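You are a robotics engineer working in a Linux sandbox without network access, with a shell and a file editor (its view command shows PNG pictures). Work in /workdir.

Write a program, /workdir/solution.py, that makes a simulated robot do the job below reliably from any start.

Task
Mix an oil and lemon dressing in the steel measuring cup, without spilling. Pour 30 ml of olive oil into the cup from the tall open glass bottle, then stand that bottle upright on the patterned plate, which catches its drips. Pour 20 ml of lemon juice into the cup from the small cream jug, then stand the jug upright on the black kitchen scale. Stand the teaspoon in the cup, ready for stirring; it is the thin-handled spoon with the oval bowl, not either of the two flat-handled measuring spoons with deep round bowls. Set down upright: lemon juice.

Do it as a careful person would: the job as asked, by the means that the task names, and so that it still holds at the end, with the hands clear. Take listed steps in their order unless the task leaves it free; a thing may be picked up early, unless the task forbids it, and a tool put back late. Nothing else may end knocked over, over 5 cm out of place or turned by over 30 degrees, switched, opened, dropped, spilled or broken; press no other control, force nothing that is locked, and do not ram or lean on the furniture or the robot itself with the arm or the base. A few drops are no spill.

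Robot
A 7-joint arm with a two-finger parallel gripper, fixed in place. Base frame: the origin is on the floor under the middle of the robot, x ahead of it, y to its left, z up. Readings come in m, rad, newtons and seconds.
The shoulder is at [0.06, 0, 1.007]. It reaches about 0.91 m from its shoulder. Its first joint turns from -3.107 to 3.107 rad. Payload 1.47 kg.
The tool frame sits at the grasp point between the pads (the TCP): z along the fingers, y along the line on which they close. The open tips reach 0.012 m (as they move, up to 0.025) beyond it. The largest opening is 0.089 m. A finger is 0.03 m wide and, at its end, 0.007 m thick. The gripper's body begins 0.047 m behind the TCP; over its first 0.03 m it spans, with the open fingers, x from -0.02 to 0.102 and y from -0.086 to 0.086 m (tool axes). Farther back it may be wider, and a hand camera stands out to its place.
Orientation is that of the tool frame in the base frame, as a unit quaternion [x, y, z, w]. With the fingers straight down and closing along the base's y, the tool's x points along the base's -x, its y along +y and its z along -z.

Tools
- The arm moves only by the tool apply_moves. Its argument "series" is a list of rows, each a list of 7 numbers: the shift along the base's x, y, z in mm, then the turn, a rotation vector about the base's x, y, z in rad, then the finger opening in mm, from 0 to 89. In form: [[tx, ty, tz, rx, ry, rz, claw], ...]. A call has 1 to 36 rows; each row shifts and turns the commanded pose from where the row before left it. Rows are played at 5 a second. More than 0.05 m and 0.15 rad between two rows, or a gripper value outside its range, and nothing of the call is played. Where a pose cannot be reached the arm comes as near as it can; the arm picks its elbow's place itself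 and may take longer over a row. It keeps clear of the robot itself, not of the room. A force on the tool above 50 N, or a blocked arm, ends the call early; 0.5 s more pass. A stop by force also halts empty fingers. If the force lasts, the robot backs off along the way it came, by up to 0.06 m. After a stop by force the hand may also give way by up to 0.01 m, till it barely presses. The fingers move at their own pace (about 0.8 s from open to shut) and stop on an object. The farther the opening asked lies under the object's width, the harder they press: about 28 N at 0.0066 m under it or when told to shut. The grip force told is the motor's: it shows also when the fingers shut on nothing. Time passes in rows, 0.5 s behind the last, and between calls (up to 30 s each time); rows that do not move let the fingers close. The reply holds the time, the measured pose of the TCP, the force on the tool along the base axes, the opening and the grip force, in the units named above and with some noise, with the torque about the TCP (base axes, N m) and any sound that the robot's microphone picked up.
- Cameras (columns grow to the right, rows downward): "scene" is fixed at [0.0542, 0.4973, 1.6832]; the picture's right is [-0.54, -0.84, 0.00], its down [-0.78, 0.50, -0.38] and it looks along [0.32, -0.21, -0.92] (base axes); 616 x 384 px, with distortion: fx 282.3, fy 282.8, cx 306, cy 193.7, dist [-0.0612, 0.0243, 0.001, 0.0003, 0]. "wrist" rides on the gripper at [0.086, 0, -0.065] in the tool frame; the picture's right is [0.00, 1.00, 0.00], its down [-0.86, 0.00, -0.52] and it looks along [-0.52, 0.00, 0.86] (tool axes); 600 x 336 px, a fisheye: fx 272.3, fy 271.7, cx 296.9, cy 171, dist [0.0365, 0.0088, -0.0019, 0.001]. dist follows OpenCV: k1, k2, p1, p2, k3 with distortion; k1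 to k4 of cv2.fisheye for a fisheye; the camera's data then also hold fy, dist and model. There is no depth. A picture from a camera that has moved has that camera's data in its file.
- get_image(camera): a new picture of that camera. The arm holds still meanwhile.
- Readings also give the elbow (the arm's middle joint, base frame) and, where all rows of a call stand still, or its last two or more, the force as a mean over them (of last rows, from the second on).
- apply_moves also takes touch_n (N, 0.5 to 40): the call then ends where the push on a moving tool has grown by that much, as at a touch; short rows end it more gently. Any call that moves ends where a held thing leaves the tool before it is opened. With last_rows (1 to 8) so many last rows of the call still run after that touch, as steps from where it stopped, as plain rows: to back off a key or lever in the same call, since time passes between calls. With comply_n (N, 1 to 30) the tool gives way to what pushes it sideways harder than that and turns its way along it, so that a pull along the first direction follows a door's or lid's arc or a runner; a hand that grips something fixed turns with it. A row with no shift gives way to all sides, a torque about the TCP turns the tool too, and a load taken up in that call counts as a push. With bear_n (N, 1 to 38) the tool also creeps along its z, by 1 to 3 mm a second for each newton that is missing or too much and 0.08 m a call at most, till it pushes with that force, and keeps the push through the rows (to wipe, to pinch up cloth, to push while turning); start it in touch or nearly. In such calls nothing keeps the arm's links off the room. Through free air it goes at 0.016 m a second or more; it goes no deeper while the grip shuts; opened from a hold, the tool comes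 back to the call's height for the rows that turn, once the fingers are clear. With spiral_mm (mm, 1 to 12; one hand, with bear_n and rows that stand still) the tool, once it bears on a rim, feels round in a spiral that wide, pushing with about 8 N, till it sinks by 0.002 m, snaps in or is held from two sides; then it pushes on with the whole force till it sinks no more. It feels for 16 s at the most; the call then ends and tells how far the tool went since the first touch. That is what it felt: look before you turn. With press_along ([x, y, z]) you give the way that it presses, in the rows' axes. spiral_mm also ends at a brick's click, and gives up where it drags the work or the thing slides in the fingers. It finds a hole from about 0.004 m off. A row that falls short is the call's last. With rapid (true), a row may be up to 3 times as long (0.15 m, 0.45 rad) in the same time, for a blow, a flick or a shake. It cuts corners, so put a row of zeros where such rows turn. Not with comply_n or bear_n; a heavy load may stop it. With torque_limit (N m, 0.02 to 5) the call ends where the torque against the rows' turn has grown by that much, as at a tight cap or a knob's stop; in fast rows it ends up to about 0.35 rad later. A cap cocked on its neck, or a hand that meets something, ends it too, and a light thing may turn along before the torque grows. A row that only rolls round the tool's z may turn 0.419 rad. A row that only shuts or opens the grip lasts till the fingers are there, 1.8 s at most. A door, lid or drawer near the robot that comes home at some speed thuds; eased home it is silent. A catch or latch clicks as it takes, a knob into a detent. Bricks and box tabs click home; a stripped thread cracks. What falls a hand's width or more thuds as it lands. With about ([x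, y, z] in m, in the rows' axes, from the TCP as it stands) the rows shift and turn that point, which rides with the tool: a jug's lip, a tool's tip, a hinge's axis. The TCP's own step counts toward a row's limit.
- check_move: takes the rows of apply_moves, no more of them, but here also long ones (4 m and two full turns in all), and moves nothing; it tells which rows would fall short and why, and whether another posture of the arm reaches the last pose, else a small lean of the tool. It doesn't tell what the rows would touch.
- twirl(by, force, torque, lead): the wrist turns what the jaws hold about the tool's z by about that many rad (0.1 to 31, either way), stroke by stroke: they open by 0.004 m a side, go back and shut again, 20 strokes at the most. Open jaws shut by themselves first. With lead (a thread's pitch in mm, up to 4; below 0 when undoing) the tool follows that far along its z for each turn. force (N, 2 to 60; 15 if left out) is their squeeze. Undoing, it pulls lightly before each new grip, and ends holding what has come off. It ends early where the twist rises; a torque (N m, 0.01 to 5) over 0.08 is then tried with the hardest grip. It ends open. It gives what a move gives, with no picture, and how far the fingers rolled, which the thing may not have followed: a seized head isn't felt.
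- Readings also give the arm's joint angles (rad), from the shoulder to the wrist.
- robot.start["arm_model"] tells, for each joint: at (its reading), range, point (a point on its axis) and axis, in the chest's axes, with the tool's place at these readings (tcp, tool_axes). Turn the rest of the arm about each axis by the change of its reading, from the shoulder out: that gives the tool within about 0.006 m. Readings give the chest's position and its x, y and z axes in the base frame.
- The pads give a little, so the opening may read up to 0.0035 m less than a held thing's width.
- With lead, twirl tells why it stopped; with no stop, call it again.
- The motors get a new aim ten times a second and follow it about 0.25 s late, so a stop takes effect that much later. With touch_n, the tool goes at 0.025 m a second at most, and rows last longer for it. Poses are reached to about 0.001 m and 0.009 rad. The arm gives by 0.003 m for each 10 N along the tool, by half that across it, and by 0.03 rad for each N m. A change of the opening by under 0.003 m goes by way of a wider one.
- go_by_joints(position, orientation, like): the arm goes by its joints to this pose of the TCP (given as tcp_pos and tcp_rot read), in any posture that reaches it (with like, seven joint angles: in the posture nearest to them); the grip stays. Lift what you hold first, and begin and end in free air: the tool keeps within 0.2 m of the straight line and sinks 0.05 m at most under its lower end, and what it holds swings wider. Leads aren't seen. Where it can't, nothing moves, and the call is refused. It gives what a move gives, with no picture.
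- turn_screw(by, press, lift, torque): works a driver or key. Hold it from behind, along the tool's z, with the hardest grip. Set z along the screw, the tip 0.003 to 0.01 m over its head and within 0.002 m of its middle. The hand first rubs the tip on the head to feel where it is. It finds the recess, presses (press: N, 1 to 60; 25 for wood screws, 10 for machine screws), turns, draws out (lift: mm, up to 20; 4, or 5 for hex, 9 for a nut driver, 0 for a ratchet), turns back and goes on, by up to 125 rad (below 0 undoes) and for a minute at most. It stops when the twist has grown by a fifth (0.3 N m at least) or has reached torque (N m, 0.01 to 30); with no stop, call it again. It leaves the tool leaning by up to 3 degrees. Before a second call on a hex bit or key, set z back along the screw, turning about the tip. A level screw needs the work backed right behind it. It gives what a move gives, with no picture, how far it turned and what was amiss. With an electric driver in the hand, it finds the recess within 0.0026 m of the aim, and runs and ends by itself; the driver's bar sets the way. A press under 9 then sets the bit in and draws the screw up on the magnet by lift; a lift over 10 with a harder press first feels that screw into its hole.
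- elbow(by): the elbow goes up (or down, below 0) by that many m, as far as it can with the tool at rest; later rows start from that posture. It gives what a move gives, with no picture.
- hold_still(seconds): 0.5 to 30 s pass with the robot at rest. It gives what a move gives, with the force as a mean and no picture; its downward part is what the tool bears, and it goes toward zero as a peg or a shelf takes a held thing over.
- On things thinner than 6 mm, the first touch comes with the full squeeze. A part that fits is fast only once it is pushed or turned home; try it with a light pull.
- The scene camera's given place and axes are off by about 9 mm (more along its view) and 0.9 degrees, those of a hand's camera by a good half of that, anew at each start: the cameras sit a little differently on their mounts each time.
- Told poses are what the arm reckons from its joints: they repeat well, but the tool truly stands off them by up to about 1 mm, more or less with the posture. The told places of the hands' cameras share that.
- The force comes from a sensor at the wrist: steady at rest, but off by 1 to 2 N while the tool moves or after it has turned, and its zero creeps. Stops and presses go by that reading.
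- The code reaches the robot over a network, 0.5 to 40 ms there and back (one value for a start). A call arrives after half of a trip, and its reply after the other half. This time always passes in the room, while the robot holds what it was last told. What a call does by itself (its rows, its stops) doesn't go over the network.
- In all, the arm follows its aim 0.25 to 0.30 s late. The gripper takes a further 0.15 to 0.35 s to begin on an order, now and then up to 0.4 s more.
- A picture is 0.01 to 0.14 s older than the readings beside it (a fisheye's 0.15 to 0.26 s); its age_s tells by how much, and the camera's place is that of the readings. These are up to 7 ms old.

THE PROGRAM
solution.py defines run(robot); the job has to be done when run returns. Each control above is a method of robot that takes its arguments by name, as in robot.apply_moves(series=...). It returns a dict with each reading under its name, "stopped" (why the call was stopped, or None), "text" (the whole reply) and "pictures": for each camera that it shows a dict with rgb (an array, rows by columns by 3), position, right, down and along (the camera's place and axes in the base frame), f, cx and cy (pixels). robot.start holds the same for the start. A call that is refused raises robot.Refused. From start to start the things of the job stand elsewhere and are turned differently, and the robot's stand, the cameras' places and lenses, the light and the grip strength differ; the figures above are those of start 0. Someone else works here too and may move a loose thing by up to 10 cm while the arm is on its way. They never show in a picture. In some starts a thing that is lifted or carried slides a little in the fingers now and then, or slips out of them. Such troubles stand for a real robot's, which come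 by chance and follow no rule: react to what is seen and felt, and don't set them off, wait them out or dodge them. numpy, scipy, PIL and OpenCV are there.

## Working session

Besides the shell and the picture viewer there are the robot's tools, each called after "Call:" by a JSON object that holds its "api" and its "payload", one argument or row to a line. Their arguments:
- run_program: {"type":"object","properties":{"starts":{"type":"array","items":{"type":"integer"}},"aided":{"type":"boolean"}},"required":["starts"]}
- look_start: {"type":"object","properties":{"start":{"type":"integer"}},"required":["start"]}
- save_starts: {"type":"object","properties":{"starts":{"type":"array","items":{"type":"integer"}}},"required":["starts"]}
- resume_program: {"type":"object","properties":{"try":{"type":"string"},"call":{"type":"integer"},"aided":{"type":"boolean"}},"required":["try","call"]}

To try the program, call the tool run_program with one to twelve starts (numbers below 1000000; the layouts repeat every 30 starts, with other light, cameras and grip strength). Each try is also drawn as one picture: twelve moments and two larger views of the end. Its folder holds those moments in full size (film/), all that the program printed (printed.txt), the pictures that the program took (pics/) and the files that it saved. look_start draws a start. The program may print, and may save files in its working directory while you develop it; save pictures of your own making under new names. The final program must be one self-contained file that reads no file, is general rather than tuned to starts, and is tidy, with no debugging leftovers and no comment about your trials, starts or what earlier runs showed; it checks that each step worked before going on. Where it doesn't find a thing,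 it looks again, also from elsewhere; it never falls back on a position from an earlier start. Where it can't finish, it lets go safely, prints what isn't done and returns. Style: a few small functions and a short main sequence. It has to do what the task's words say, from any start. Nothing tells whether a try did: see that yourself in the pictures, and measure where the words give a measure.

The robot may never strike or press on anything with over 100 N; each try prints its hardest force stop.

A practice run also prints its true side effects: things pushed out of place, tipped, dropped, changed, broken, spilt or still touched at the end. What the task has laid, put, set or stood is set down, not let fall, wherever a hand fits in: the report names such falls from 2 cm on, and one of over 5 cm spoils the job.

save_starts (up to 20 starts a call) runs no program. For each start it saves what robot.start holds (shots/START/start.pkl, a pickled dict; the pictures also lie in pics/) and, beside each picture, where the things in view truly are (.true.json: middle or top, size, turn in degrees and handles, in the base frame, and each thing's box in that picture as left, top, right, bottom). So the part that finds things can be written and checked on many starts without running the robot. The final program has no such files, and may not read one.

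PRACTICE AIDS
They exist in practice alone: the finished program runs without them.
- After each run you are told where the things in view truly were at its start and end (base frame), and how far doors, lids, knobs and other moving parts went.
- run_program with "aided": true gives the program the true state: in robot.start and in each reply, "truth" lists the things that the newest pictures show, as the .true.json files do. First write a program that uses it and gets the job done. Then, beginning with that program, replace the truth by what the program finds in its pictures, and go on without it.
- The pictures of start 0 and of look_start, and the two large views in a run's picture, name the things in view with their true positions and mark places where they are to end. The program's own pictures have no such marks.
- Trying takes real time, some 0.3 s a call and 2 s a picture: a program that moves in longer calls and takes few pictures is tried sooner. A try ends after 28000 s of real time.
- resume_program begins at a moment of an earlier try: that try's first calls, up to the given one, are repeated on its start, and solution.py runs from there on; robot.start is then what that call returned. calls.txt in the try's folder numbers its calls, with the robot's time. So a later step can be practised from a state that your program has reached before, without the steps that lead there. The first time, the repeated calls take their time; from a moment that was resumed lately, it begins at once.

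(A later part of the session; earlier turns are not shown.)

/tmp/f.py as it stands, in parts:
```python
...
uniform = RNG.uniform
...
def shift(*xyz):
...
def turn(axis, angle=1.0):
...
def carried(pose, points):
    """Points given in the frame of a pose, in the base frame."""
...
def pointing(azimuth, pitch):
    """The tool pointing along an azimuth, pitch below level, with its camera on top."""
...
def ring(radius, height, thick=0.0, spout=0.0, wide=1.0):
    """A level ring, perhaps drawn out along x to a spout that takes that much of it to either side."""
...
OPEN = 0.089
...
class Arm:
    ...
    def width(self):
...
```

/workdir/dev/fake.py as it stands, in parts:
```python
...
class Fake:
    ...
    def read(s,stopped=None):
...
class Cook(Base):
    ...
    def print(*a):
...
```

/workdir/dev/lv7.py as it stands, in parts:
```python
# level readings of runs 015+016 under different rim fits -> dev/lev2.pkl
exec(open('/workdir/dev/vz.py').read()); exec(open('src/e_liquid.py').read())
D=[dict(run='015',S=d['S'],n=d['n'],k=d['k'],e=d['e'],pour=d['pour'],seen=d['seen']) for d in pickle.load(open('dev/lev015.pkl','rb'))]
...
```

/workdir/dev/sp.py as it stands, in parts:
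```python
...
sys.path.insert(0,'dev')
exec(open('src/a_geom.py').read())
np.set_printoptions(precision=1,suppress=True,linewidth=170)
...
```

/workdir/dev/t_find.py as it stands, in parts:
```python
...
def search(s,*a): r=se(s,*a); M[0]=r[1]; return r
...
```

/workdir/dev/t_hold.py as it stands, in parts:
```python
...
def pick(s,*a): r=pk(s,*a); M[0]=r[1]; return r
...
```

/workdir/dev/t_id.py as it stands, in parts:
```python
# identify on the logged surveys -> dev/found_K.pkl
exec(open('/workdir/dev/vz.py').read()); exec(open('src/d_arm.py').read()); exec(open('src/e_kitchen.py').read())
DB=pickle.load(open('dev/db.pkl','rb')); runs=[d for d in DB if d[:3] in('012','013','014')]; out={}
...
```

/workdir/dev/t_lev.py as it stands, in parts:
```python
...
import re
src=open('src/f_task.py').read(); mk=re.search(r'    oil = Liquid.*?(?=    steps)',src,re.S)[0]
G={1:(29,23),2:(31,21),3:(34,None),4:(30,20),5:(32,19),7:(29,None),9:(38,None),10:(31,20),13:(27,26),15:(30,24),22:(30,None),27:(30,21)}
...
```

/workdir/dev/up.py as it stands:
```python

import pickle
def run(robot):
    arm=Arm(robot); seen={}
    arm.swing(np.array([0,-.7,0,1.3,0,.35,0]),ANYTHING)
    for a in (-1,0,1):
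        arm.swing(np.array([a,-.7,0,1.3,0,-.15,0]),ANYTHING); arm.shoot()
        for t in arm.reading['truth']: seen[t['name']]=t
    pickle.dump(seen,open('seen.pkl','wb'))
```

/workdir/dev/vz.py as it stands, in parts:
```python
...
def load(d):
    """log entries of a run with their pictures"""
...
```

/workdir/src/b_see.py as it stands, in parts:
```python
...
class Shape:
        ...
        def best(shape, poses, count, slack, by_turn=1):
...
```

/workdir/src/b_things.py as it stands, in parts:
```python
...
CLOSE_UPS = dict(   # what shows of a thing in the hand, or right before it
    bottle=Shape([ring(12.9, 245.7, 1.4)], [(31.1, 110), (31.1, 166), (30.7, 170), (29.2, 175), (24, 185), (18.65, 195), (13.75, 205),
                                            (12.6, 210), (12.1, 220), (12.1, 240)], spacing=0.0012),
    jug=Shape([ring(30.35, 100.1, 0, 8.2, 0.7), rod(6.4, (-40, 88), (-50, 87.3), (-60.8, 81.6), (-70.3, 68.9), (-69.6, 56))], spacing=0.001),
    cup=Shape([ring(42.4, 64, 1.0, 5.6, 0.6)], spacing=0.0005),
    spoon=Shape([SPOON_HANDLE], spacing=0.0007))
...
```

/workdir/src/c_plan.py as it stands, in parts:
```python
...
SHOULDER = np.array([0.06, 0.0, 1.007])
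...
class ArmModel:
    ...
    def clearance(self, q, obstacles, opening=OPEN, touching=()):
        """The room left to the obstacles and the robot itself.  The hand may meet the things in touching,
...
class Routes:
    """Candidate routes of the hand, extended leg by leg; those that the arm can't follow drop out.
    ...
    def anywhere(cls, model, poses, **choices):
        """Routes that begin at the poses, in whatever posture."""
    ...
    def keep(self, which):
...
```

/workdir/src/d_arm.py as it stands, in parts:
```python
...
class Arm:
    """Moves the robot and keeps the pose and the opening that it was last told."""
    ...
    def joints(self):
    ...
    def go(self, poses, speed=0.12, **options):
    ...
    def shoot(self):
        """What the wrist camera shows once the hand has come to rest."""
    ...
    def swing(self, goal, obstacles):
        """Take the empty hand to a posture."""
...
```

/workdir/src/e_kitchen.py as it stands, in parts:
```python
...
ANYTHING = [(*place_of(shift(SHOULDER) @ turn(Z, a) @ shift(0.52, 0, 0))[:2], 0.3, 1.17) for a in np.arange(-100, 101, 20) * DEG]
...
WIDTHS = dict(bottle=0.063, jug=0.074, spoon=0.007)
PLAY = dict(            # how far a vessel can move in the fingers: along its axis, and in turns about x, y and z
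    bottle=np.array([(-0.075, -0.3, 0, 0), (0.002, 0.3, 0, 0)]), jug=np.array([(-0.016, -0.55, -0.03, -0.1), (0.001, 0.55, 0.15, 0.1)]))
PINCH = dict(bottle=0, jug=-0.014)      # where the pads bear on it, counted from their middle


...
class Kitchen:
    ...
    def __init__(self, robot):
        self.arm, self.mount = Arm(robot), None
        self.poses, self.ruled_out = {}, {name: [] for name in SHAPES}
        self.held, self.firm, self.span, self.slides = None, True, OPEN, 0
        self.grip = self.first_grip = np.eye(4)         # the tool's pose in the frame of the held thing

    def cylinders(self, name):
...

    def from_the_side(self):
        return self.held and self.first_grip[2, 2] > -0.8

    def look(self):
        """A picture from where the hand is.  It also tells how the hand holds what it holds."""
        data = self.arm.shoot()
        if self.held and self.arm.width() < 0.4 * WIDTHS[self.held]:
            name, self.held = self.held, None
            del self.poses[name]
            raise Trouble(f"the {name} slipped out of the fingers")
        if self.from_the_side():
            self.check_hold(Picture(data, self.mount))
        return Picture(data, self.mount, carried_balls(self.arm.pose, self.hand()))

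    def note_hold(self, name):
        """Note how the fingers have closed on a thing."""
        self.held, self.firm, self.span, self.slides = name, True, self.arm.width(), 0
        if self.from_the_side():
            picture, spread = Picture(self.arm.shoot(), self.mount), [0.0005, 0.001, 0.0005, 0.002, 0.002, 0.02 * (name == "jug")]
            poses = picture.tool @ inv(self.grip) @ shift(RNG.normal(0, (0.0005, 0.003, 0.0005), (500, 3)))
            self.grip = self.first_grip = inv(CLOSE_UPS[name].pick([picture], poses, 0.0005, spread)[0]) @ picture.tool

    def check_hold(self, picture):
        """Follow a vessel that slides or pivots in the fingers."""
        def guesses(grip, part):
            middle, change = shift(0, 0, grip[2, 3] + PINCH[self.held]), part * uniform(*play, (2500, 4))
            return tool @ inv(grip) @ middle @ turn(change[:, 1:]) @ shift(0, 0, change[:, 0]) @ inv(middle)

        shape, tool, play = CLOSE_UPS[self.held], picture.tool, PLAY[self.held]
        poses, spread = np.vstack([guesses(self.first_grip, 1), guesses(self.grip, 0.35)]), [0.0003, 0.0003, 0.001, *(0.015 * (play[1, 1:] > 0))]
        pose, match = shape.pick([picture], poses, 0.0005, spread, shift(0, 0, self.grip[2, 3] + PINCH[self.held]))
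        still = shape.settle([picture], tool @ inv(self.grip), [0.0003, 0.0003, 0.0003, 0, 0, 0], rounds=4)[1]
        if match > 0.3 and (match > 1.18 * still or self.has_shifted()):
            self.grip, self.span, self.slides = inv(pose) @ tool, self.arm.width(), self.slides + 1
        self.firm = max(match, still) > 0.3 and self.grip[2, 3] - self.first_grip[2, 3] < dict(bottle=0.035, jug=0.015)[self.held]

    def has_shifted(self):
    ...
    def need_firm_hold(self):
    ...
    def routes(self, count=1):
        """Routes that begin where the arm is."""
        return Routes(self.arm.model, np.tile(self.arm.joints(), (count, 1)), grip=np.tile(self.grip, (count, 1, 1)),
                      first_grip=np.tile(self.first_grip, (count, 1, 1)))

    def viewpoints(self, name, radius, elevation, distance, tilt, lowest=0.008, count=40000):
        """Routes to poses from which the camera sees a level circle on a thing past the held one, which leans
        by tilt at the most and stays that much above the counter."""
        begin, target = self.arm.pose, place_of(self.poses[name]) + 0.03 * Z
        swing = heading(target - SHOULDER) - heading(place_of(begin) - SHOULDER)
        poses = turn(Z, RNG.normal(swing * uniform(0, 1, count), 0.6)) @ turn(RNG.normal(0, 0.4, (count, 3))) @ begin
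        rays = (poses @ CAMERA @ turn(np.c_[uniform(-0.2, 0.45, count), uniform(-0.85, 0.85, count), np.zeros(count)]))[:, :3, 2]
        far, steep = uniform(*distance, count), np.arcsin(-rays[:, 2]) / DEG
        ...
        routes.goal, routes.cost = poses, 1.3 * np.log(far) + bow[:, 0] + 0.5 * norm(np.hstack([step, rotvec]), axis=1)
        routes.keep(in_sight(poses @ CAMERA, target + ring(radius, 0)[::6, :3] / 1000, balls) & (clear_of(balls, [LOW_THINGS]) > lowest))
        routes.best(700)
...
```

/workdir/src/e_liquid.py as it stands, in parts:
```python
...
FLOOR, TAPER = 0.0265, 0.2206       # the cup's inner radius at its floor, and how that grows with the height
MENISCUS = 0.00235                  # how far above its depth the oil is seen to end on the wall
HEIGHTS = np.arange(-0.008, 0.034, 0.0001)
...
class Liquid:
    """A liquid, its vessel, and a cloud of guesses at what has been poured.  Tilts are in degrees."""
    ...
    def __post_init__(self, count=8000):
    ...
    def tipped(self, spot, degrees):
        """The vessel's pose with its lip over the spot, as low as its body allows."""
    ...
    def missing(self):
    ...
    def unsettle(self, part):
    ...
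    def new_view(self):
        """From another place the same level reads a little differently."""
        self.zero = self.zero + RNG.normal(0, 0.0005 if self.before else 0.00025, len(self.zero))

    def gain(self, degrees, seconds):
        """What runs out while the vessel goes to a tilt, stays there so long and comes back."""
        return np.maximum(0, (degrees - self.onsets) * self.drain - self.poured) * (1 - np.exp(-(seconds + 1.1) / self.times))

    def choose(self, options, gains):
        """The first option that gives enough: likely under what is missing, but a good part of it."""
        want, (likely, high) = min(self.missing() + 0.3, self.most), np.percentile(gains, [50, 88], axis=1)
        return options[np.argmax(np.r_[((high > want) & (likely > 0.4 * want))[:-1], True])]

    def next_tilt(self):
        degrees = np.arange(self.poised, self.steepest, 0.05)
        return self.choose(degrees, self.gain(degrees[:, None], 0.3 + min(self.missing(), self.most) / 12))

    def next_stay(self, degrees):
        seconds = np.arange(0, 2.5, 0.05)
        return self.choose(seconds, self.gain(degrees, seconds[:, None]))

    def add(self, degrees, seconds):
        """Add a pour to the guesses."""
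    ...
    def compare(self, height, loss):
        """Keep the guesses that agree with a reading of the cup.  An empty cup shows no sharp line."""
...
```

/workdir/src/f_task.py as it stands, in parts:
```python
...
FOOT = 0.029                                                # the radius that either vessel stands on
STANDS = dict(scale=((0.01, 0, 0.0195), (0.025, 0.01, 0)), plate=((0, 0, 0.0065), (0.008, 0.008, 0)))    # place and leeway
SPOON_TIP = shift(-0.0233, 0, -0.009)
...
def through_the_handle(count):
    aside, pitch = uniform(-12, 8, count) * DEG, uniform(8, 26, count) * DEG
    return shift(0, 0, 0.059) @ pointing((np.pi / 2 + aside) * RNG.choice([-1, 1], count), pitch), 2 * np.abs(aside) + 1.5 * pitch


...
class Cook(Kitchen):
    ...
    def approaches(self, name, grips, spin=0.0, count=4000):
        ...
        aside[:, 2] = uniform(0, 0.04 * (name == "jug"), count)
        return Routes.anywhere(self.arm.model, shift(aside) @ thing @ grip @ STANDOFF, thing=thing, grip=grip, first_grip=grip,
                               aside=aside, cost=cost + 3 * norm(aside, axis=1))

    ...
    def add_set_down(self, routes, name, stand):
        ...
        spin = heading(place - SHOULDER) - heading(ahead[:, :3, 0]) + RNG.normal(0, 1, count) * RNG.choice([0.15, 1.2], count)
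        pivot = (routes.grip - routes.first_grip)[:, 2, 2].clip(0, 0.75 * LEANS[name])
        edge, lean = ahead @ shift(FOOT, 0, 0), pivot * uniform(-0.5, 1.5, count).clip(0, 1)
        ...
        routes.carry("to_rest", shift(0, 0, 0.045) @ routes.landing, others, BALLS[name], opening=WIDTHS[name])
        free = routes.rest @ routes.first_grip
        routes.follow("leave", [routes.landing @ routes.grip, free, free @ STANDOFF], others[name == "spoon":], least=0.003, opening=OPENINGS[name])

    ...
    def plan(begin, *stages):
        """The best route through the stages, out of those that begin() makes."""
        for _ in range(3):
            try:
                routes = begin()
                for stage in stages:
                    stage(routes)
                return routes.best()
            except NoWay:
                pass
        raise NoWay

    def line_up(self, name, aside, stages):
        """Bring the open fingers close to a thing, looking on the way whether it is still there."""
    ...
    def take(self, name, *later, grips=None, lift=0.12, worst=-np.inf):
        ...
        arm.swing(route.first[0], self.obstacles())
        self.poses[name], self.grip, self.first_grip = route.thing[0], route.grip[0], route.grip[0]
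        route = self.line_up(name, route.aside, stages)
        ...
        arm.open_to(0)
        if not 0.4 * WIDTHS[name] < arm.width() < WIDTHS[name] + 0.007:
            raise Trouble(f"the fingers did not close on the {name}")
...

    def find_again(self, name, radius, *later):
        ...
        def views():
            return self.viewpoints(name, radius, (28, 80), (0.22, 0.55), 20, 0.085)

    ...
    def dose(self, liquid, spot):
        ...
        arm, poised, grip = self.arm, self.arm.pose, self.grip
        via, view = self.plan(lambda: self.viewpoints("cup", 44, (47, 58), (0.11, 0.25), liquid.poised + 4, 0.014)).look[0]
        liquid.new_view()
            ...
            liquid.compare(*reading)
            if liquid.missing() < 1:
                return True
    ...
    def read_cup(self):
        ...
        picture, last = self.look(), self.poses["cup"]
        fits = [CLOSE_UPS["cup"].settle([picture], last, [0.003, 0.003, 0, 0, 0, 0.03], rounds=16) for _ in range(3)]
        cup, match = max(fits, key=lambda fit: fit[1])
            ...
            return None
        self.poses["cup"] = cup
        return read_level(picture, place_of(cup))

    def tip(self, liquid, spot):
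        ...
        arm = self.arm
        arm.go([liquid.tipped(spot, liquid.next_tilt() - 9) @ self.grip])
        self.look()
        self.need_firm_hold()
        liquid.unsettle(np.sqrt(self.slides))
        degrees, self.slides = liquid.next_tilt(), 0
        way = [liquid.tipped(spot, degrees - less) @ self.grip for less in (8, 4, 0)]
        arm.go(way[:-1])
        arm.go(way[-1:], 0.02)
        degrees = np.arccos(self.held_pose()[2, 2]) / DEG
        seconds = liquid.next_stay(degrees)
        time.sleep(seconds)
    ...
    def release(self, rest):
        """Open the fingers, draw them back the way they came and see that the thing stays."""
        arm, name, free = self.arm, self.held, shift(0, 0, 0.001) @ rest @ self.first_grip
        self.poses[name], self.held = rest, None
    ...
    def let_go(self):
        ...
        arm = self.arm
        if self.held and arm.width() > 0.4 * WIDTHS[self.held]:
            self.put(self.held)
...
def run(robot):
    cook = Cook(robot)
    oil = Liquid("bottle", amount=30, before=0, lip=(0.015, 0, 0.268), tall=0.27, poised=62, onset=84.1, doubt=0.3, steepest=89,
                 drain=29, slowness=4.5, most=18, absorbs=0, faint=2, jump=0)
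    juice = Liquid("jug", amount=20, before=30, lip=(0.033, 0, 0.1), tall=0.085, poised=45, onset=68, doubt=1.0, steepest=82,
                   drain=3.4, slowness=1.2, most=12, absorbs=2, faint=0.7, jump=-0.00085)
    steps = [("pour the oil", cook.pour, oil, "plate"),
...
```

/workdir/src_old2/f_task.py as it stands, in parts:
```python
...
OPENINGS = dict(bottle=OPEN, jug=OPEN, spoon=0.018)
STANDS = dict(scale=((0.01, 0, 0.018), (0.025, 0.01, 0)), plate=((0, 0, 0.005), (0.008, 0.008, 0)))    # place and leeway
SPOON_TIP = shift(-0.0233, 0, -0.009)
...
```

```bash
cd /workdir; rm -rf src_old3; cp -r src src_old3
python3 - <<'E'
import re
def sub(f,a,b,n=1):
    s=open('src/'+f).read(); assert s.count(a)>=1,(f,a); assert n!=1 or s.count(a)==1,(f,a,s.count(a)); open('src/'+f,'w').write(s.replace(a,b))
K='e_kitchen.py'
sub(K,'''PLAY = dict(            # how far a vessel can move in the fingers: along its axis, and in turns about x, y and z
    bottle=np.array([(-0.075, -0.3, 0, 0), (0.002, 0.3, 0, 0)]), jug=np.array([(-0.016, -0.55, -0.03, -0.1), (0.001, 0.55, 0.15, 0.1)]))
PINCH = dict(bottle=0, jug=-0.014)      # where the pads bear on it, counted from their middle
''','''PLAY = dict(            # how far a vessel can slide in the fingers, pivot between them and twist about its axis
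    bottle=[(-0.075, -0.3, 0), (0.002, 0.3, 0)], jug=[(-0.016, -0.55, -0.1), (0.001, 0.55, 0.1)])
PINCH = dict(bottle=0, jug=-0.014)      # where the pads bear on it, counted from their middle
WEDGE = dict(bottle=0, jug=31)          # how far its taper tilts it towards its lip for each m that they close
''')
sub(K,'''        self.held, self.firm, self.span, self.slides = None, True, OPEN, 0
        self.grip = self.first_grip = np.eye(4)         # the tool's pose in the frame of the held thing
''','''        self.held, self.firm, self.slides = None, True, 0
        self.span = self.first_span = OPEN
        self.grip = self.first_grip = self.entry = np.eye(4)        # the tool's pose in the frame of the held thing
''')
sub(K,'self.held and self.first_grip[2, 2] > -0.8','self.held and self.entry[2, 2] > -0.8')
sub(K,'self.arm.width() < 0.4 * WIDTHS[self.held]:\n            name','not self.grips(self.held):\n            name')
sub(K,'''    def from_the_side(self):''','''    def grips(self, name):
        return 0.2 * WIDTHS[name] < self.arm.width() < WIDTHS[name] + 0.007

    def from_the_side(self):''')
sub(K,'''        self.held, self.firm, self.span, self.slides = name, True, self.arm.width(), 0
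''','''        self.held, self.firm, self.slides = name, True, 0
        self.span = self.first_span = self.arm.width()
''')
s=open('src/'+K).read(); a=s.index('        def guesses(grip, part):'); b=s.index('        still = shape.settle')
s=s[:a]+'''        def pinch(grip):
            return shift(0, 0, grip[2, 3] + PINCH[name]) @ turn(Z, np.arctan(self.entry[1, 1] / self.entry[0, 1]))

        def guesses(grip, span, part):
            slide, pivot, twist = part * uniform(*PLAY[name], (2500, 3)).T
            change = turn(X, pivot) @ turn(Y, WEDGE[name] * (span - self.arm.width())) @ turn(Z, twist) @ shift(0, 0, slide)
            return tool @ inv(grip) @ pinch(grip) @ change @ inv(pinch(grip))

        name, shape, tool = self.held, CLOSE_UPS[self.held], picture.tool
        poses = np.vstack([guesses(self.first_grip, self.first_span, 1), guesses(self.grip, self.span, 0.35)])
        pose, match = shape.pick([picture], poses, 0.0005, [0.0003, 0.0003, 0.001, 0.015, 0, 0.015 * (name == "jug")], pinch(self.grip))
'''+s[b:]
s=s.replace('dict(bottle=0.035, jug=0.015)[self.held]','dict(bottle=0.035, jug=0.015)[name]')
s=s.replace('first_grip=np.tile(self.first_grip, (count, 1, 1)))','entry=np.tile(self.entry, (count, 1, 1)))')
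s=s.replace('''def viewpoints(self, name, radius, elevation, distance, tilt, lowest=0.008, count=40000):
        """Routes to poses from which the camera sees a level circle on a thing past the held one''','''def viewpoints(self, name, circle, elevation, distance, tilt, lowest=0.008, count=40000):
        """Routes to poses from which the camera sees a circle on a thing past the held one''')
s=s.replace("target + ring(radius, 0)[::6, :3] / 1000, balls)","carried(self.poses[name], circle[::6, :3] / 1000), balls)")
open('src/'+K,'w').write(s)
T='f_task.py'
sub(T,'(0.01, 0, 0.0195)','(0.01, 0, 0.018)')
sub(T,'''    return shift(0, 0, 0.059) @ pointing(''','''    height = 0.059 + 0.048 * np.sin(aside) * np.tan(pitch)      # keeps the finger in the middle of the loop
    return shift(0, 0, height) @ pointing(''')
sub(T,'grip=grip, first_grip=grip,','grip=grip, entry=grip,')
sub(T,'(routes.grip - routes.first_grip)','(routes.grip - routes.entry)')
sub(T,'routes.rest @ routes.first_grip','routes.rest @ routes.entry')
sub(T,'''self.poses[name], self.grip, self.first_grip = route.thing[0], route.grip[0], route.grip[0]''','''self.poses[name], self.grip, self.entry = route.thing[0], route.grip[0], route.grip[0]''')
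sub(T,'if not 0.4 * WIDTHS[name] < arm.width() < WIDTHS[name] + 0.007:','if not self.grips(name):')
sub(T,'if self.held and arm.width() > 0.4 * WIDTHS[self.held]:','if self.held and self.grips(self.held):')
sub(T,'shift(0, 0, 0.001) @ rest @ self.first_grip','rest @ self.entry')
sub(T,'self.viewpoints(name, radius, (28','self.viewpoints(name, ring(radius, 30), (28')
sub(T,'self.viewpoints("cup", 44, (47','self.viewpoints("cup", ring(42, 64), (47')
sub(T,'[0.003, 0.003, 0, 0, 0, 0.03], rounds=16) for _ in range(3)]','[0.003, 0.003, 0.002, 0, 0, 0.03], rounds=18) for _ in range(3)]')
sub(T,'''        self.poses["cup"] = cup
''','''        self.poses["cup"] = shift(0, 0, last[2, 3] - cup[2, 3]) @ cup
''')
E
cat dev/t_hold.py; grep -n "first_grip" src/*.py dev/fake.py
```

```text
# replay of the hold tracking: python3 dev/t_hold.py RUN START...
exec(open('/workdir/dev/st.py').read())
M=[0]; pk=Shape.pick
def pick(s,*a): r=pk(s,*a); M[0]=r[1]; return r
Shape.pick=pick; ims=[]
for S in sys.argv[2:]:
    L=load(f'{sys.argv[1]}_start{S}'); c=None; t=time.time(); n=0
    for i,e in enumerate(L):
        if e['held'] not in PLAY or 'turn' in e['tag']: continue
        n+=1
        if e['tag'].endswith('note_hold'):
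            c=cook_at(S,L,i,False); c.arm.shoot=lambda:rgb(e); g=c.grip; c.note_hold(e['held']); print('\n',S,e['held'],'%.2f'%M[0],(place_of(c.grip)*1000).round(1),end=' '); lo=1; continue
        c.arm.reading=e['read']; g=c.grip; p=pic(e,balls=False); c.check_hold(p); lo=min(lo,M[0])
        if c.grip is not g or M[0]<.45:
            print('| %d %.2f dz%.0f %s w%.1f'%(i,M[0],1000*(c.grip[2,3]-c.first_grip[2,3]),' '.join('%.1f'%x for x in gap(c.first_grip,c.grip)[1][:1+2*(c.held=='jug')]/DEG),1000*c.arm.width()),end=' ')
            if c.held=='jug' or c.grip[2,3]>.16: ims.append(overlay(p,[(CLOSE_UPS[c.held],p.tool@inv(c.grip),(0,255,0))],1,1.2)[80:,100:520]); cv2.putText(ims[-1],f'{S}:{i}',(3,12),0,.45,(0,255,255))
    print('  (%.2f s each)'%((time.time()-t)/n),end='')
ims=ims[-16:]
while len(ims)%4: ims.append(ims[0]*0)
if ims: cv2.imwrite('v/s.png',np.vstack([np.hstack(ims[i:i+4]) for i in range(0,len(ims),4)]))
src/e_kitchen.py:44:        self.grip = self.first_grip = self.entry = np.eye(4)        # the tool's pose in the frame of the held thing
src/e_kitchen.py:85:            self.grip = self.first_grip = inv(CLOSE_UPS[name].pick([picture], poses, 0.0005, spread)[0]) @ picture.tool
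src/e_kitchen.py:98:        poses = np.vstack([guesses(self.first_grip, self.first_span, 1), guesses(self.grip, self.span, 0.35)])
src/e_kitchen.py:103:        self.firm = max(match, still) > 0.3 and self.grip[2, 3] - self.first_grip[2, 3] < dict(bottle=0.035, jug=0.015)[name]
dev/fake.py:40:            if abs(gap(s.first_grip,g)[1][0])<(.4 if jug else .22): s.grip=g; s.slides+=1
dev/fake.py:41:            s.firm=s.grip[2,3]-s.first_grip[2,3]<.035
dev/fake.py:43:        P=s.held_pose(); piv=(s.grip-s.first_grip)[2,2]/DEG
dev/fake.py:65:        if hasattr(r,'first_grip') and r.score()[0]<-1.5: print('   ',who,'free %.2f cost %.2f'%(r.freedom[0],r.cost[0]))
```

```bash
cd /workdir; cat dev/st.py; sed -i "s/g=c.grip; c.note_hold/g=c.entry=c.grip; c.note_hold/" dev/t_hold.py; (OMP_NUM_THREADS=1 python3 dev/t_hold.py 016 3 7 9 22 0 > /tmp/a.txt &  OMP_NUM_THREADS=1 python3 dev/t_hold.py 016 6 16 17 12 > /tmp/b.txt; wait); grep -h " jug" /tmp/a.txt /tmp/b.txt
```

```text
# a Cook in the state of a log entry
exec(open('/workdir/dev/vz.py').read())
for f in ('d_arm','e_kitchen','e_liquid','f_task'): exec(open(f'src/{f}.py').read())
class R0: pass
def cook_at(S,L,i,nxt=True):
    r=R0(); r.start=pickle.load(open(f'shots/{int(S)%30}/start.pkl','rb')); c=Cook(r); e=L[i]; n=L[i+1] if nxt and i+1<len(L) else e
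    c.arm.reading=e['read']; c.arm.pose=e['pose']; c.poses=dict(n['poses']); c.held=e['held']; c.grip=n['grip'] if n['held']==e['held'] else e['grip']; c.first_grip=e['first_grip']; c.mount=e['mount']; return c
LEGS=[]; fo=Routes.follow
def follow(s,name,*a,**k):
    n=len(s)
    try: fo(s,name,*a,**k)
    finally: LEGS.append((name,n,len(s)))
Routes.follow=follow
 3 jug 0.63 [ 0.8 -0.8 59.3] | 36 0.61 dz4 -1.2 -2.8 0.2 w71.3 | 37 0.67 dz7 -4.5 -5.8 0.5 w70.0 | 45 0.73 dz6 -4.5 -5.9 1.5 w70.0   (0.46 s each)
 7 jug 0.65 [-0.3  0.9 61.6] | 42 0.64 dz3 0.5 -3.2 -0.8 w71.1 | 45 0.67 dz6 -3.4 -5.5 -0.3 w69.9   (0.44 s each)
 9 jug 0.68 [-0.6  0.6 59.8] | 36 0.61 dz3 -1.3 -2.3 0.3 w71.6 | 44 0.66 dz7 -3.8 -4.6 0.6 w70.6   (0.44 s each)
 22 jug 0.71 [ 0.  -0.1 58.4] | 48 0.74 dz5 1.8 -3.9 -2.5 w71.2 | 50 0.78 dz6 2.1 -5.3 -1.9 w70.4   (0.44 s each)
 0 jug 0.68 [ 0.  -0.2 59. ] | 38 0.53 dz7 3.1 -4.4 -2.0 w70.4 | 47 0.59 dz8 10.5 -6.4 -3.8 w69.6   (0.45 s each)
 6 jug 0.69 [ 0.3 -1.8 59.8] | 33 0.63 dz8 9.0 -5.9 -2.5 w69.8 | 36 0.76 dz7 14.2 -6.4 -0.5 w69.5 | 41 0.63 dz10 20.1 -7.8 -2.5 w69.1 | 44 0.62 dz5 23.9 -9.5 -4.4 w68.8   (0.42 s each)
 16 jug 0.63 [ 0.3 -1.2 59. ] | 49 0.68 dz10 -6.0 -4.4 2.7 w70.8 | 50 0.75 dz5 -1.8 -4.2 2.1 w70.8 | 52 0.70 dz7 -4.4 -5.8 2.7 w69.9 | 56 0.65 dz8 -6.4 -6.5 4.5 w69.6 | 61 0.66 dz9 -14.2 -8.3 8.0 w69.3   (0.43 s each)
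 17 jug 0.64 [ 0.8 -0.7 59.6] | 52 0.79 dz2 -0.7 -2.1 -1.1 w71.3 | 58 0.74 dz6 5.6 -5.5 -1.3 w69.6   (0.44 s each)
 12 jug 0.58 [ 0.2  0.3 59.1] | 43 0.80 dz6 4.8 -5.3 -0.9 w70.0   (0.44 s each)
```

```bash
cd /workdir; python3 - <<'E'
def sub(f,a,b):
    s=open('src/'+f).read(); assert s.count(a)==1,(f,a,s.count(a)); open('src/'+f,'w').write(s.replace(a,b))
L='e_liquid.py'; T='f_task.py'
sub(L,'MENISCUS = 0.00235','MENISCUS = 0.00222')
sub(L,'0.0005 if self.before else 0.00025','0.001 if self.before else 0.00025')
sub(L,'(seconds + 1.1)','(seconds + 0.45)')
sub(L,'''        return self.choose(degrees, self.gain(degrees[:, None], 0.3 + min(self.missing(), self.most) / 12))
''','''        return self.choose(degrees, self.gain(degrees[:, None], self.stay()))
''')
sub(L,'''    def next_tilt(self):''','''    def stay(self):
        return self.slowness * min(self.missing(), self.most) / 40

    def next_tilt(self):''')
sub(L,'np.arange(0, 2.5, 0.05)','np.linspace(0, 1.7 * self.stay(), 40)')
sub(T,'onset=84.1, doubt=0.3','onset=83.85, doubt=0.25')
sub(T,'drain=29, slowness=4.5','drain=25, slowness=3.5')
sub(T,'onset=68, doubt=1.0','onset=68.2, doubt=0.9')
sub(T,'drain=3.4, slowness=1.2','drain=3.3, slowness=0.5')
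sub(T,'jump=-0.00085','jump=-0.001')
E
cat > dev/mc.py <<'E'
import sys,re,numpy as np
exec(open('src/a_geom.py').read())
def trial(code,seed,which):
    G=dict(globals()); exec(code,G); r=np.random.default_rng(seed)
    mk=re.search(r'    oil = Liquid.*?(?=    steps)',open('src/f_task.py').read(),re.S)[0]; exec('if 1:\n'+mk,G)
    l=G[which]; oil=which=='oil'; l.__post_init__(2000); l.unsettle(1); l.new_view(); slid=r.random()<.6
    on=r.normal(83.83,.15) if oil else r.normal(68.2,.55); tau=(3.5 if oil else .4)*r.lognormal(0,.12); dr=(25 if oil else 3.3)*r.lognormal(0,.04)
    off=r.normal(0,.00025 if oil else .0004); b=0 if oil else r.normal(30,1.3); jump=0 if oil else r.normal(-.001,.00028); v=0; n=0; ns=0
    while n<20:
        h=.00222+off+G['depth'](b+v)+jump*(v>.7)+r.normal(0,.00017) if v>2 or not oil else r.normal(.0035,.0007)
        l.compare(h,np.full(3,.1*(v>(2 if oil else .7))))
        if l.missing()<STOP: break
        if slid and r.random()<.3: on+=r.normal(0,.15 if oil else .5); l.unsettle(UNS); ns+=1
        deg=l.next_tilt()+r.normal(0,.22); sec=l.next_stay(deg); o=on+r.normal(0,.07 if oil else .45); late=slid and r.random()<(1.9+sec)/40
        if late: o-=r.normal(0,.2) if oil else r.uniform(1,4)*.6**ns*r.uniform(.3,1)**.5; ns+=1
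        v+=max(0,(deg-o)*dr-v)*(1-np.exp(-(sec+r.normal(.45,.06))/tau))*r.lognormal(0,.06); l.unsettle(late*LATE); l.add(deg,sec); n+=1
    return v-l.amount,n
base=open('src/e_liquid.py').read()
def test(name,*subs,stop=1,uns=1,late=1):
    global STOP,UNS,LATE; STOP,UNS,LATE=stop,uns,late; code=base
    for a,b in zip(subs[::2],subs[1::2]): assert a in code,a; code=code.replace(a,b)
    out=name.ljust(22)
    for w in ('oil','juice'):
        e,n=np.array([trial(code,s,w) for s in range(300)]).T
        out+=' | %s %+.2f+-%.2f >2:%2.0f%% >3:%.1f%% >4:%.1f%% n %.1f'%(w,e.mean(),e.std(),*(100*np.mean(abs(e)>t) for t in (2,3,4)),n.mean())
    print(out,flush=True)
exec(sys.argv[1])
E
export OMP_NUM_THREADS=1; (python3 dev/mc.py "test('base'); test('stop1.3',stop=1.3); test('p95','[50, 88]','[50, 95]'); test('jit.5','unsettle(0.3)','unsettle(0.5)')" > /tmp/a.txt & python3 dev/mc.py "test('+0.8','missing() + 0.3','missing() + 0.8'); test('+0.8 p95 s1.2','missing() + 0.3','missing() + 0.8','[50, 88]','[50, 95]',stop=1.2); test('+.8 p95 j.5 l.3','missing() + 0.3','missing() + 0.8','[50, 88]','[50, 95]','unsettle(0.3)','unsettle(0.45)','> 0.4 * want','> 0.25 * want',stop=1.1,uns=.6); test('stay/25','/ 40','/ 25')" > /tmp/b.txt; wait); cat /tmp/a.txt /tmp/b.txt
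```

```text
base                   | oil +0.02+-1.08 >2: 7% >3:0.7% >4:0.0% n 3.1 | juice +0.59+-1.50 >2:18% >3:8.0% >4:2.3% n 3.0
stop1.3                | oil -0.12+-1.16 >2: 8% >3:1.0% >4:0.0% n 2.9 | juice +0.37+-1.57 >2:17% >3:7.3% >4:2.0% n 2.8
p95                    | oil -0.11+-0.99 >2: 4% >3:0.0% >4:0.0% n 3.6 | juice +0.33+-1.46 >2:16% >3:6.3% >4:1.0% n 3.4
jit.5                  | oil +0.03+-1.05 >2: 6% >3:0.3% >4:0.0% n 3.1 | juice +0.63+-1.49 >2:18% >3:6.3% >4:2.3% n 3.0
+0.8                   | oil +0.31+-1.16 >2:10% >3:1.3% >4:0.0% n 2.8 | juice +0.70+-1.63 >2:21% >3:9.7% >4:3.3% n 2.7
+0.8 p95 s1.2          | oil -0.01+-1.14 >2: 9% >3:0.7% >4:0.0% n 3.2 | juice +0.37+-1.53 >2:17% >3:5.3% >4:1.7% n 3.0
+.8 p95 j.5 l.3        | oil +0.04+-1.09 >2: 6% >3:0.3% >4:0.0% n 3.2 | juice +0.44+-1.51 >2:16% >3:6.3% >4:1.3% n 3.1
stay/25                | oil +0.07+-1.06 >2: 7% >3:0.3% >4:0.0% n 3.2 | juice +0.51+-1.54 >2:18% >3:6.0% >4:2.3% n 3.0
```

```bash
cd /workdir; export OMP_NUM_THREADS=1; (python3 dev/mc.py "test('+0 p95 j.45 s1.2','missing() + 0.3','missing()','[50, 88]','[50, 95]','unsettle(0.3)','unsettle(0.45)',stop=1.2); test('same l.25','missing() + 0.3','missing()','[50, 88]','[50, 95]','unsettle(0.3)','unsettle(0.45)','> 0.4 * want','> 0.25 * want',stop=1.2,uns=.6)" > /tmp/a.txt & python3 dev/mc.py "test('l.25 s1.4','missing() + 0.3','missing()','[50, 88]','[50, 95]','unsettle(0.3)','unsettle(0.45)','> 0.4 * want','> 0.25 * want',stop=1.4,uns=.6);test('l.1 s1.2','missing() + 0.3','missing()','[50, 88]','[50, 95]','unsettle(0.3)','unsettle(0.45)','> 0.4 * want','> 0.1 * want',stop=1.2,uns=.6)" > /tmp/b.txt; wait); cat /tmp/a.txt /tmp/b.txt
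```

```text
+0 p95 j.45 s1.2       | oil -0.34+-0.98 >2: 4% >3:0.0% >4:0.0% n 3.7 | juice +0.22+-1.49 >2:17% >3:5.3% >4:1.7% n 3.5
same l.25              | oil -0.36+-0.97 >2: 3% >3:0.0% >4:0.0% n 3.7 | juice +0.21+-1.45 >2:15% >3:4.0% >4:1.7% n 3.6
l.25 s1.4              | oil -0.47+-1.00 >2: 5% >3:0.0% >4:0.0% n 3.5 | juice +0.08+-1.47 >2:14% >3:4.3% >4:1.0% n 3.4
l.1 s1.2               | oil -0.36+-0.98 >2: 4% >3:0.0% >4:0.0% n 3.7 | juice +0.15+-1.40 >2:14% >3:3.7% >4:1.0% n 3.6
```

```bash
cd /workdir; python3 - <<'E'
def sub(f,a,b):
    s=open('src/'+f).read(); assert s.count(a)==1,(f,a,s.count(a)); open('src/'+f,'w').write(s.replace(a,b))
L='e_liquid.py'; T='f_task.py'
sub(L,'min(self.missing() + 0.3, self.most), np.percentile(gains, [50, 88], axis=1)','min(self.missing() + 0.1, self.most), np.percentile(gains, [50, 95], axis=1)')
sub(L,'> 0.4 * want','> 0.2 * want')
sub(L,'"""The first option that gives enough: likely under what is missing, but a good part of it."""','"""The first option that may give all that is missing, and likely gives some of it."""')
sub(L,'unsettle(0.3)','unsettle(0.45)')
sub(T,'liquid.missing() < 1:','liquid.missing() < 1.2:')
sub(T,'''        arm.go([liquid.tipped(spot, liquid.next_tilt() - 9) @ self.grip])
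        self.look()
        self.need_firm_hold()
        liquid.unsettle(np.sqrt(self.slides))
        degrees, self.slides = liquid.next_tilt(), 0
        way = [liquid.tipped(spot, degrees - less) @ self.grip for less in (8, 4, 0)]
        arm.go(way[:-1])
''','''        for _ in range(3):
            arm.go([liquid.tipped(spot, liquid.next_tilt() - 9) @ self.grip])
            self.look()
            self.need_firm_hold()
            liquid.unsettle(0.7 * np.sqrt(self.slides))
            degrees, self.slides = liquid.next_tilt(), 0
            way = [liquid.tipped(spot, degrees - less) @ self.grip for less in (8, 4, 0)]
            arm.go(way[:-1])
            if not self.has_shifted():
                break
''')
sub(T,'seconds = liquid.next_stay(degrees)','seconds = 0 if self.has_shifted() else liquid.next_stay(degrees)')
E
cat src/a_geom.py src/b_see.py src/b_things.py src/c_plan.py src/d_arm.py src/e_kitchen.py dev/up.py > solution.py
```

```text
(no output)
```

Call:
{"api": "run_program", "payload": {
  "starts": [8,0,5,18],
  "aided": true
}}

```text
start 8: the program crashed; ended at 6 s after 5 calls; force stops 0; side effects: none; picture: runs/017_start8/film.png
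truly, at the start (base frame, m): olive oil bottle middle [0.612, 0.077, 1.034], turned 114.0 degrees; steel measuring cup middle [0.286, 0.211, 0.932], turned -145.0 degrees; salad plate middle [0.286, 0.681, 0.911], turned -44.0 degrees; lemon juice jug middle [0.017, 0.473, 0.95], turned -158.0 degrees; kitchen scale pan top [0.591, 0.651, 0.918], turned -45.0 degrees; teaspoon middle [0.562, 0.202, 0.907], turned 41.0 degrees; big measuring spoon middle [0.403, 0.396, 0.909], turned -45.0 degrees; small measuring spoon middle [0.445, 0.438, 0.906], turned -45.0 degrees
truly, at the end (base frame, m): olive oil bottle middle [0.612, 0.077, 1.034], turned 114.0 degrees; steel measuring cup middle [0.286, 0.211, 0.932], turned -145.0 degrees; salad plate middle [0.286, 0.681, 0.911], turned -44.0 degrees; lemon juice jug middle [0.017, 0.473, 0.95], turned -158.0 degrees; kitchen scale pan top [0.591, 0.651, 0.918], turned -45.0 degrees; teaspoon middle [0.562, 0.202, 0.907], turned 41.0 degrees
Traceback (most recent call last):
  File "solution.py", line 577, in swing
    self.reading = self.robot.go_by_joints(position=place_of(pose).tolist(), like=q.tolist(),
                   ~~~~~~~~~~~~~~~~~~~~~~~^^^^^^^^^^^^^^^^^^^^^^^^^^^^^^^^^^^^^^^^^^^^^^^^^^^
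Refused: it found no way there; nothing moved

During handling of the above exception, another exception occurred:

Traceback (most recent call last):
  File "solution.py", line 795, in run
    arm.swing(np.array([a,-.7,0,1.3,0,-.15,0]),ANYTHING); arm.shoot()
    ~~~~~~~~~^^^^^^^^^^^^^^^^^^^^^^^^^^^^^^^^^^^^^^^^^^^
  File "solution.py", line 580, in swing
    raise Trouble(f"the arm would not move: {refusal}")
<run_path>.Trouble: the arm would not move: it found no way there; nothing moved

start 0: the program crashed; ended at 8 s after 6 calls; force stops 0; side effects: none; picture: runs/017_start0/film.png
truly, at the start (base frame, m): olive oil bottle middle [0.443, 0.084, 1.034], turned 69.0 degrees; steel measuring cup middle [0.352, 0.181, 0.932], turned -59.0 degrees; salad plate middle [0.317, 0.667, 0.911], turned 120.0 degrees; lemon juice jug middle [0.047, 0.535, 0.95], turned -116.0 degrees; kitchen scale pan top [0.582, 0.582, 0.918], turned -45.0 degrees; teaspoon middle [0.59, 0.236, 0.907], turned -127.0 degrees; big measuring spoon middle [0.394, 0.327, 0.909], turned -45.0 degrees
truly, at the end (base frame, m): olive oil bottle middle [0.443, 0.084, 1.034], turned 69.0 degrees; steel measuring cup middle [0.352, 0.181, 0.932], turned -59.0 degrees; salad plate middle [0.317, 0.667, 0.911], turned 120.0 degrees; lemon juice jug middle [0.047, 0.535, 0.95], turned -116.0 degrees; kitchen scale pan top [0.582, 0.582, 0.918], turned -45.0 degrees; teaspoon middle [0.59, 0.236, 0.907], turned -127.0 degrees
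Traceback (most recent call last):
  File "solution.py", line 577, in swing
    self.reading = self.robot.go_by_joints(position=place_of(pose).tolist(), like=q.tolist(),
                   ~~~~~~~~~~~~~~~~~~~~~~~^^^^^^^^^^^^^^^^^^^^^^^^^^^^^^^^^^^^^^^^^^^^^^^^^^^
Refused: it found no way there; nothing moved

During handling of the above exception, another exception occurred:

Traceback (most recent call last):
  File "solution.py", line 795, in run
    arm.swing(np.array([a,-.7,0,1.3,0,-.15,0]),ANYTHING); arm.shoot()
    ~~~~~~~~~^^^^^^^^^^^^^^^^^^^^^^^^^^^^^^^^^^^^^^^^^^^
  File "solution.py", line 580, in swing
    raise Trouble(f"the arm would not move: {refusal}")
<run_path>.Trouble: the arm would not move: it found no way there; nothing moved

start 5: the program crashed; ended at 6 s after 5 calls; force stops 0; side effects: none; picture: runs/017_start5/film.png
truly, at the start (base frame, m): olive oil bottle middle [0.496, 0.112, 1.034], turned -66.0 degrees; steel measuring cup middle [0.296, 0.294, 0.932], turned -93.0 degrees; salad plate middle [0.277, 0.566, 0.911], turned -45.0 degrees; lemon juice jug middle [0.065, 0.379, 0.95], turned -45.0 degrees; kitchen scale pan top [0.597, 0.644, 0.918], turned -45.0 degrees; teaspoon middle [0.628, 0.448, 0.907], turned -139.0 degrees; big measuring spoon middle [0.41, 0.389, 0.909], turned -45.0 degrees; small measuring spoon middle [0.452, 0.432, 0.906], turned -45.0 degrees
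truly, at the end (base frame, m): olive oil bottle middle [0.496, 0.112, 1.034], turned -66.0 degrees; steel measuring cup middle [0.296, 0.294, 0.932], turned -93.0 degrees; salad plate middle [0.277, 0.566, 0.911], turned -45.0 degrees; lemon juice jug middle [0.065, 0.379, 0.95], turned -45.0 degrees; kitchen scale pan top [0.597, 0.644, 0.918], turned -45.0 degrees; teaspoon middle [0.628, 0.448, 0.907], turned -139.0 degrees
Traceback (most recent call last):
  File "solution.py", line 577, in swing
    self.reading = self.robot.go_by_joints(position=place_of(pose).tolist(), like=q.tolist(),
                   ~~~~~~~~~~~~~~~~~~~~~~~^^^^^^^^^^^^^^^^^^^^^^^^^^^^^^^^^^^^^^^^^^^^^^^^^^^
Refused: it found no way there; nothing moved

During handling of the above exception, another exception occurred:

Traceback (most recent call last):
  File "solution.py", line 795, in run
    arm.swing(np.array([a,-.7,0,1.3,0,-.15,0]),ANYTHING); arm.shoot()
    ~~~~~~~~~^^^^^^^^^^^^^^^^^^^^^^^^^^^^^^^^^^^^^^^^^^^
  File "solution.py", line 580, in swing
    raise Trouble(f"the arm would not move: {refusal}")
<run_path>.Trouble: the arm would not move: it found no way there; nothing moved

start 18: the program crashed; ended at 7 s after 6 calls; force stops 0; side effects: none; picture: runs/017_start18/film.png
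truly, at the start (base frame, m): olive oil bottle middle [0.435, -0.147, 1.034], turned 26.0 degrees; steel measuring cup middle [0.36, 0.11, 0.932], turned -85.0 degrees; salad plate middle [0.632, 0.261, 0.911], turned -99.0 degrees; lemon juice jug middle [0.325, 0.392, 0.95], turned 108.0 degrees; kitchen scale pan top [0.937, 0.05, 0.918], turned -90.0 degrees; teaspoon middle [0.572, -0.125, 0.907], turned 167.0 degrees
truly, at the end (base frame, m): olive oil bottle middle [0.435, -0.147, 1.034], turned 26.0 degrees; steel measuring cup middle [0.36, 0.11, 0.932], turned -85.0 degrees; salad plate middle [0.632, 0.261, 0.911], turned -99.0 degrees; lemon juice jug middle [0.325, 0.392, 0.95], turned 108.0 degrees; kitchen scale pan top [0.937, 0.05, 0.918], turned -90.0 degrees; teaspoon middle [0.572, -0.125, 0.907], turned 167.0 degrees
Traceback (most recent call last):
  File "solution.py", line 577, in swing
    self.reading = self.robot.go_by_joints(position=place_of(pose).tolist(), like=q.tolist(),
                   ~~~~~~~~~~~~~~~~~~~~~~~^^^^^^^^^^^^^^^^^^^^^^^^^^^^^^^^^^^^^^^^^^^^^^^^^^^
Refused: it found no way there; nothing moved

During handling of the above exception, another exception occurred:

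Traceback (most recent call last):
  File "solution.py", line 795, in run
    arm.swing(np.array([a,-.7,0,1.3,0,-.15,0]),ANYTHING); arm.shoot()
    ~~~~~~~~~^^^^^^^^^^^^^^^^^^^^^^^^^^^^^^^^^^^^^^^^^^^
  File "solution.py", line 580, in swing
    raise Trouble(f"the arm would not move: {refusal}")
<run_path>.Trouble: the arm would not move: it found no way there; nothing moved
```

```bash
cd /workdir; cat > /tmp/t.py <<'E'
import pickle,glob,json,numpy as np,collections
seen=collections.defaultdict(dict)
for f in glob.glob('runs/01[2-6]_*/log.pkl')+glob.glob('runs/01[2-4]_*/*.pkl'):
    try: L=pickle.load(open(f,'rb'))
    except Exception: continue
    S=int(f.split('start')[1].split('/')[0])
    for e in L if isinstance(L,list) else []:
        for t in (e.get('truth') or []) if isinstance(e,dict) else []:
            seen[t['name']][S]=t
for f in glob.glob('shots/*/pics/*.true.json'):
    t=json.load(open(f)); t=t if isinstance(t,list) else t['things']
    for x in t: seen[x['name']][int(f.split('/')[1])]=x
for n,d in seen.items():
    t=next(iter(d.values())); c=t.get('centre',t.get('top'))
    if c is None or c[2]>1.1: print(n,len(d),{k:v for k,v in t.items() if k not in('name','box')})
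print(list(seen))
E
python3 /tmp/t.py; ls runs/017_start0/pics runs/017_start0/film
```

```text
['olive oil bottle', 'steel measuring cup', 'salad plate', 'lemon juice jug', 'kitchen scale pan', 'teaspoon', 'big measuring spoon', 'small measuring spoon', 'radish sprout', 'kitchen scale tare button', 'salt dish', 'kitchen scale', 'grey bowl', 'salt shaker', 'top drawer', 'tongs', 'whisk', 'lid', 'salad box', 'cherry tomato', 'blue bowl', 'second drawer', 'pepper mill', 'pak choi leaf', 'lettuce leaf', 'cress sprig', 'wire hook hanger']
runs/017_start0/film:
00_0s.png
01_0s.png
02_0s.png
03_6s.png
04_6s.png
05_6s.png
06_6s.png
07_6s.png
08_6s.png
09_8s.png
10_8s.png
11_8s.png

runs/017_start0/pics:
000_scene.json
000_scene.png
000_wrist.json
000_wrist.png
```

View /workdir/runs/016_start8/film.png

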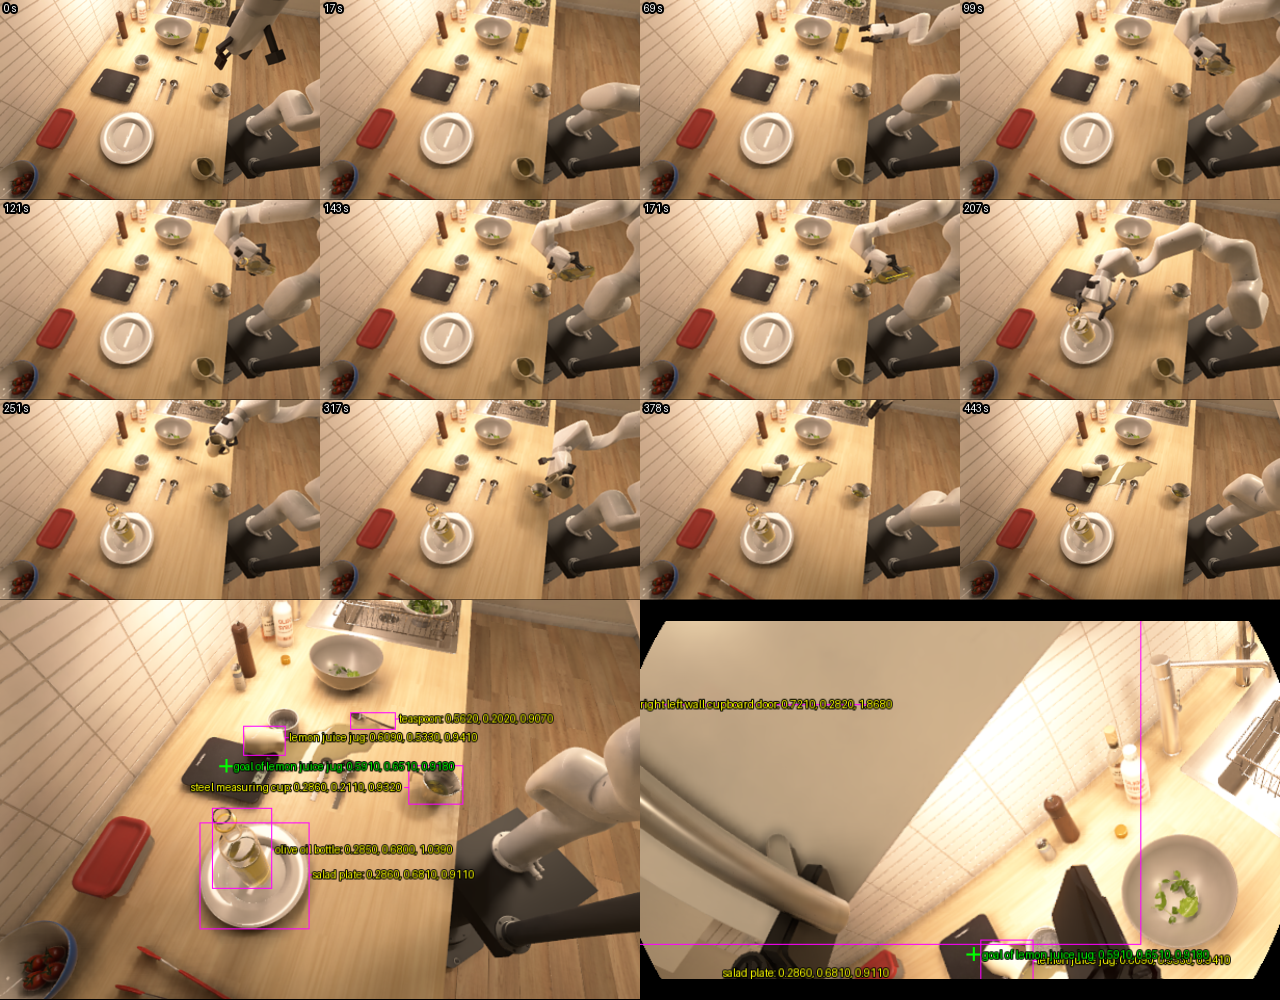

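```bash
cd /workdir; cat > dev/up.py <<'E'

import pickle
def run(robot):
    arm=Arm(robot); seen={}; m=arm.model; shots=[]
    for a in (-0.7,0,0.7):
        n=400; poses=shift(SHOULDER)@turn(Z,a)@shift(uniform(.33,.45,n),0,uniform(.28,.36,n))@pointing(0,uniform(-.1,.2,n))@turn(Z,np.pi+uniform(-.5,.5,n))
        r=Routes.anywhere(m,poses); r.keep(m.clearance(r.q,ANYTHING)>.02); r.cost=norm(r.q-arm.joints(),axis=1)
        for q in r.best(3).q:
            try: arm.swing(q,ANYTHING); break
            except Trouble as t: print(t)
        shots.append(arm.shoot())
        for t in arm.reading['truth']: seen[t['name']]=t
    pickle.dump((seen,shots),open('seen.pkl','wb'))
E
cat src/a_geom.py src/b_see.py src/b_things.py src/c_plan.py src/d_arm.py src/e_kitchen.py dev/up.py > solution.py
```

```text
(no output)
```

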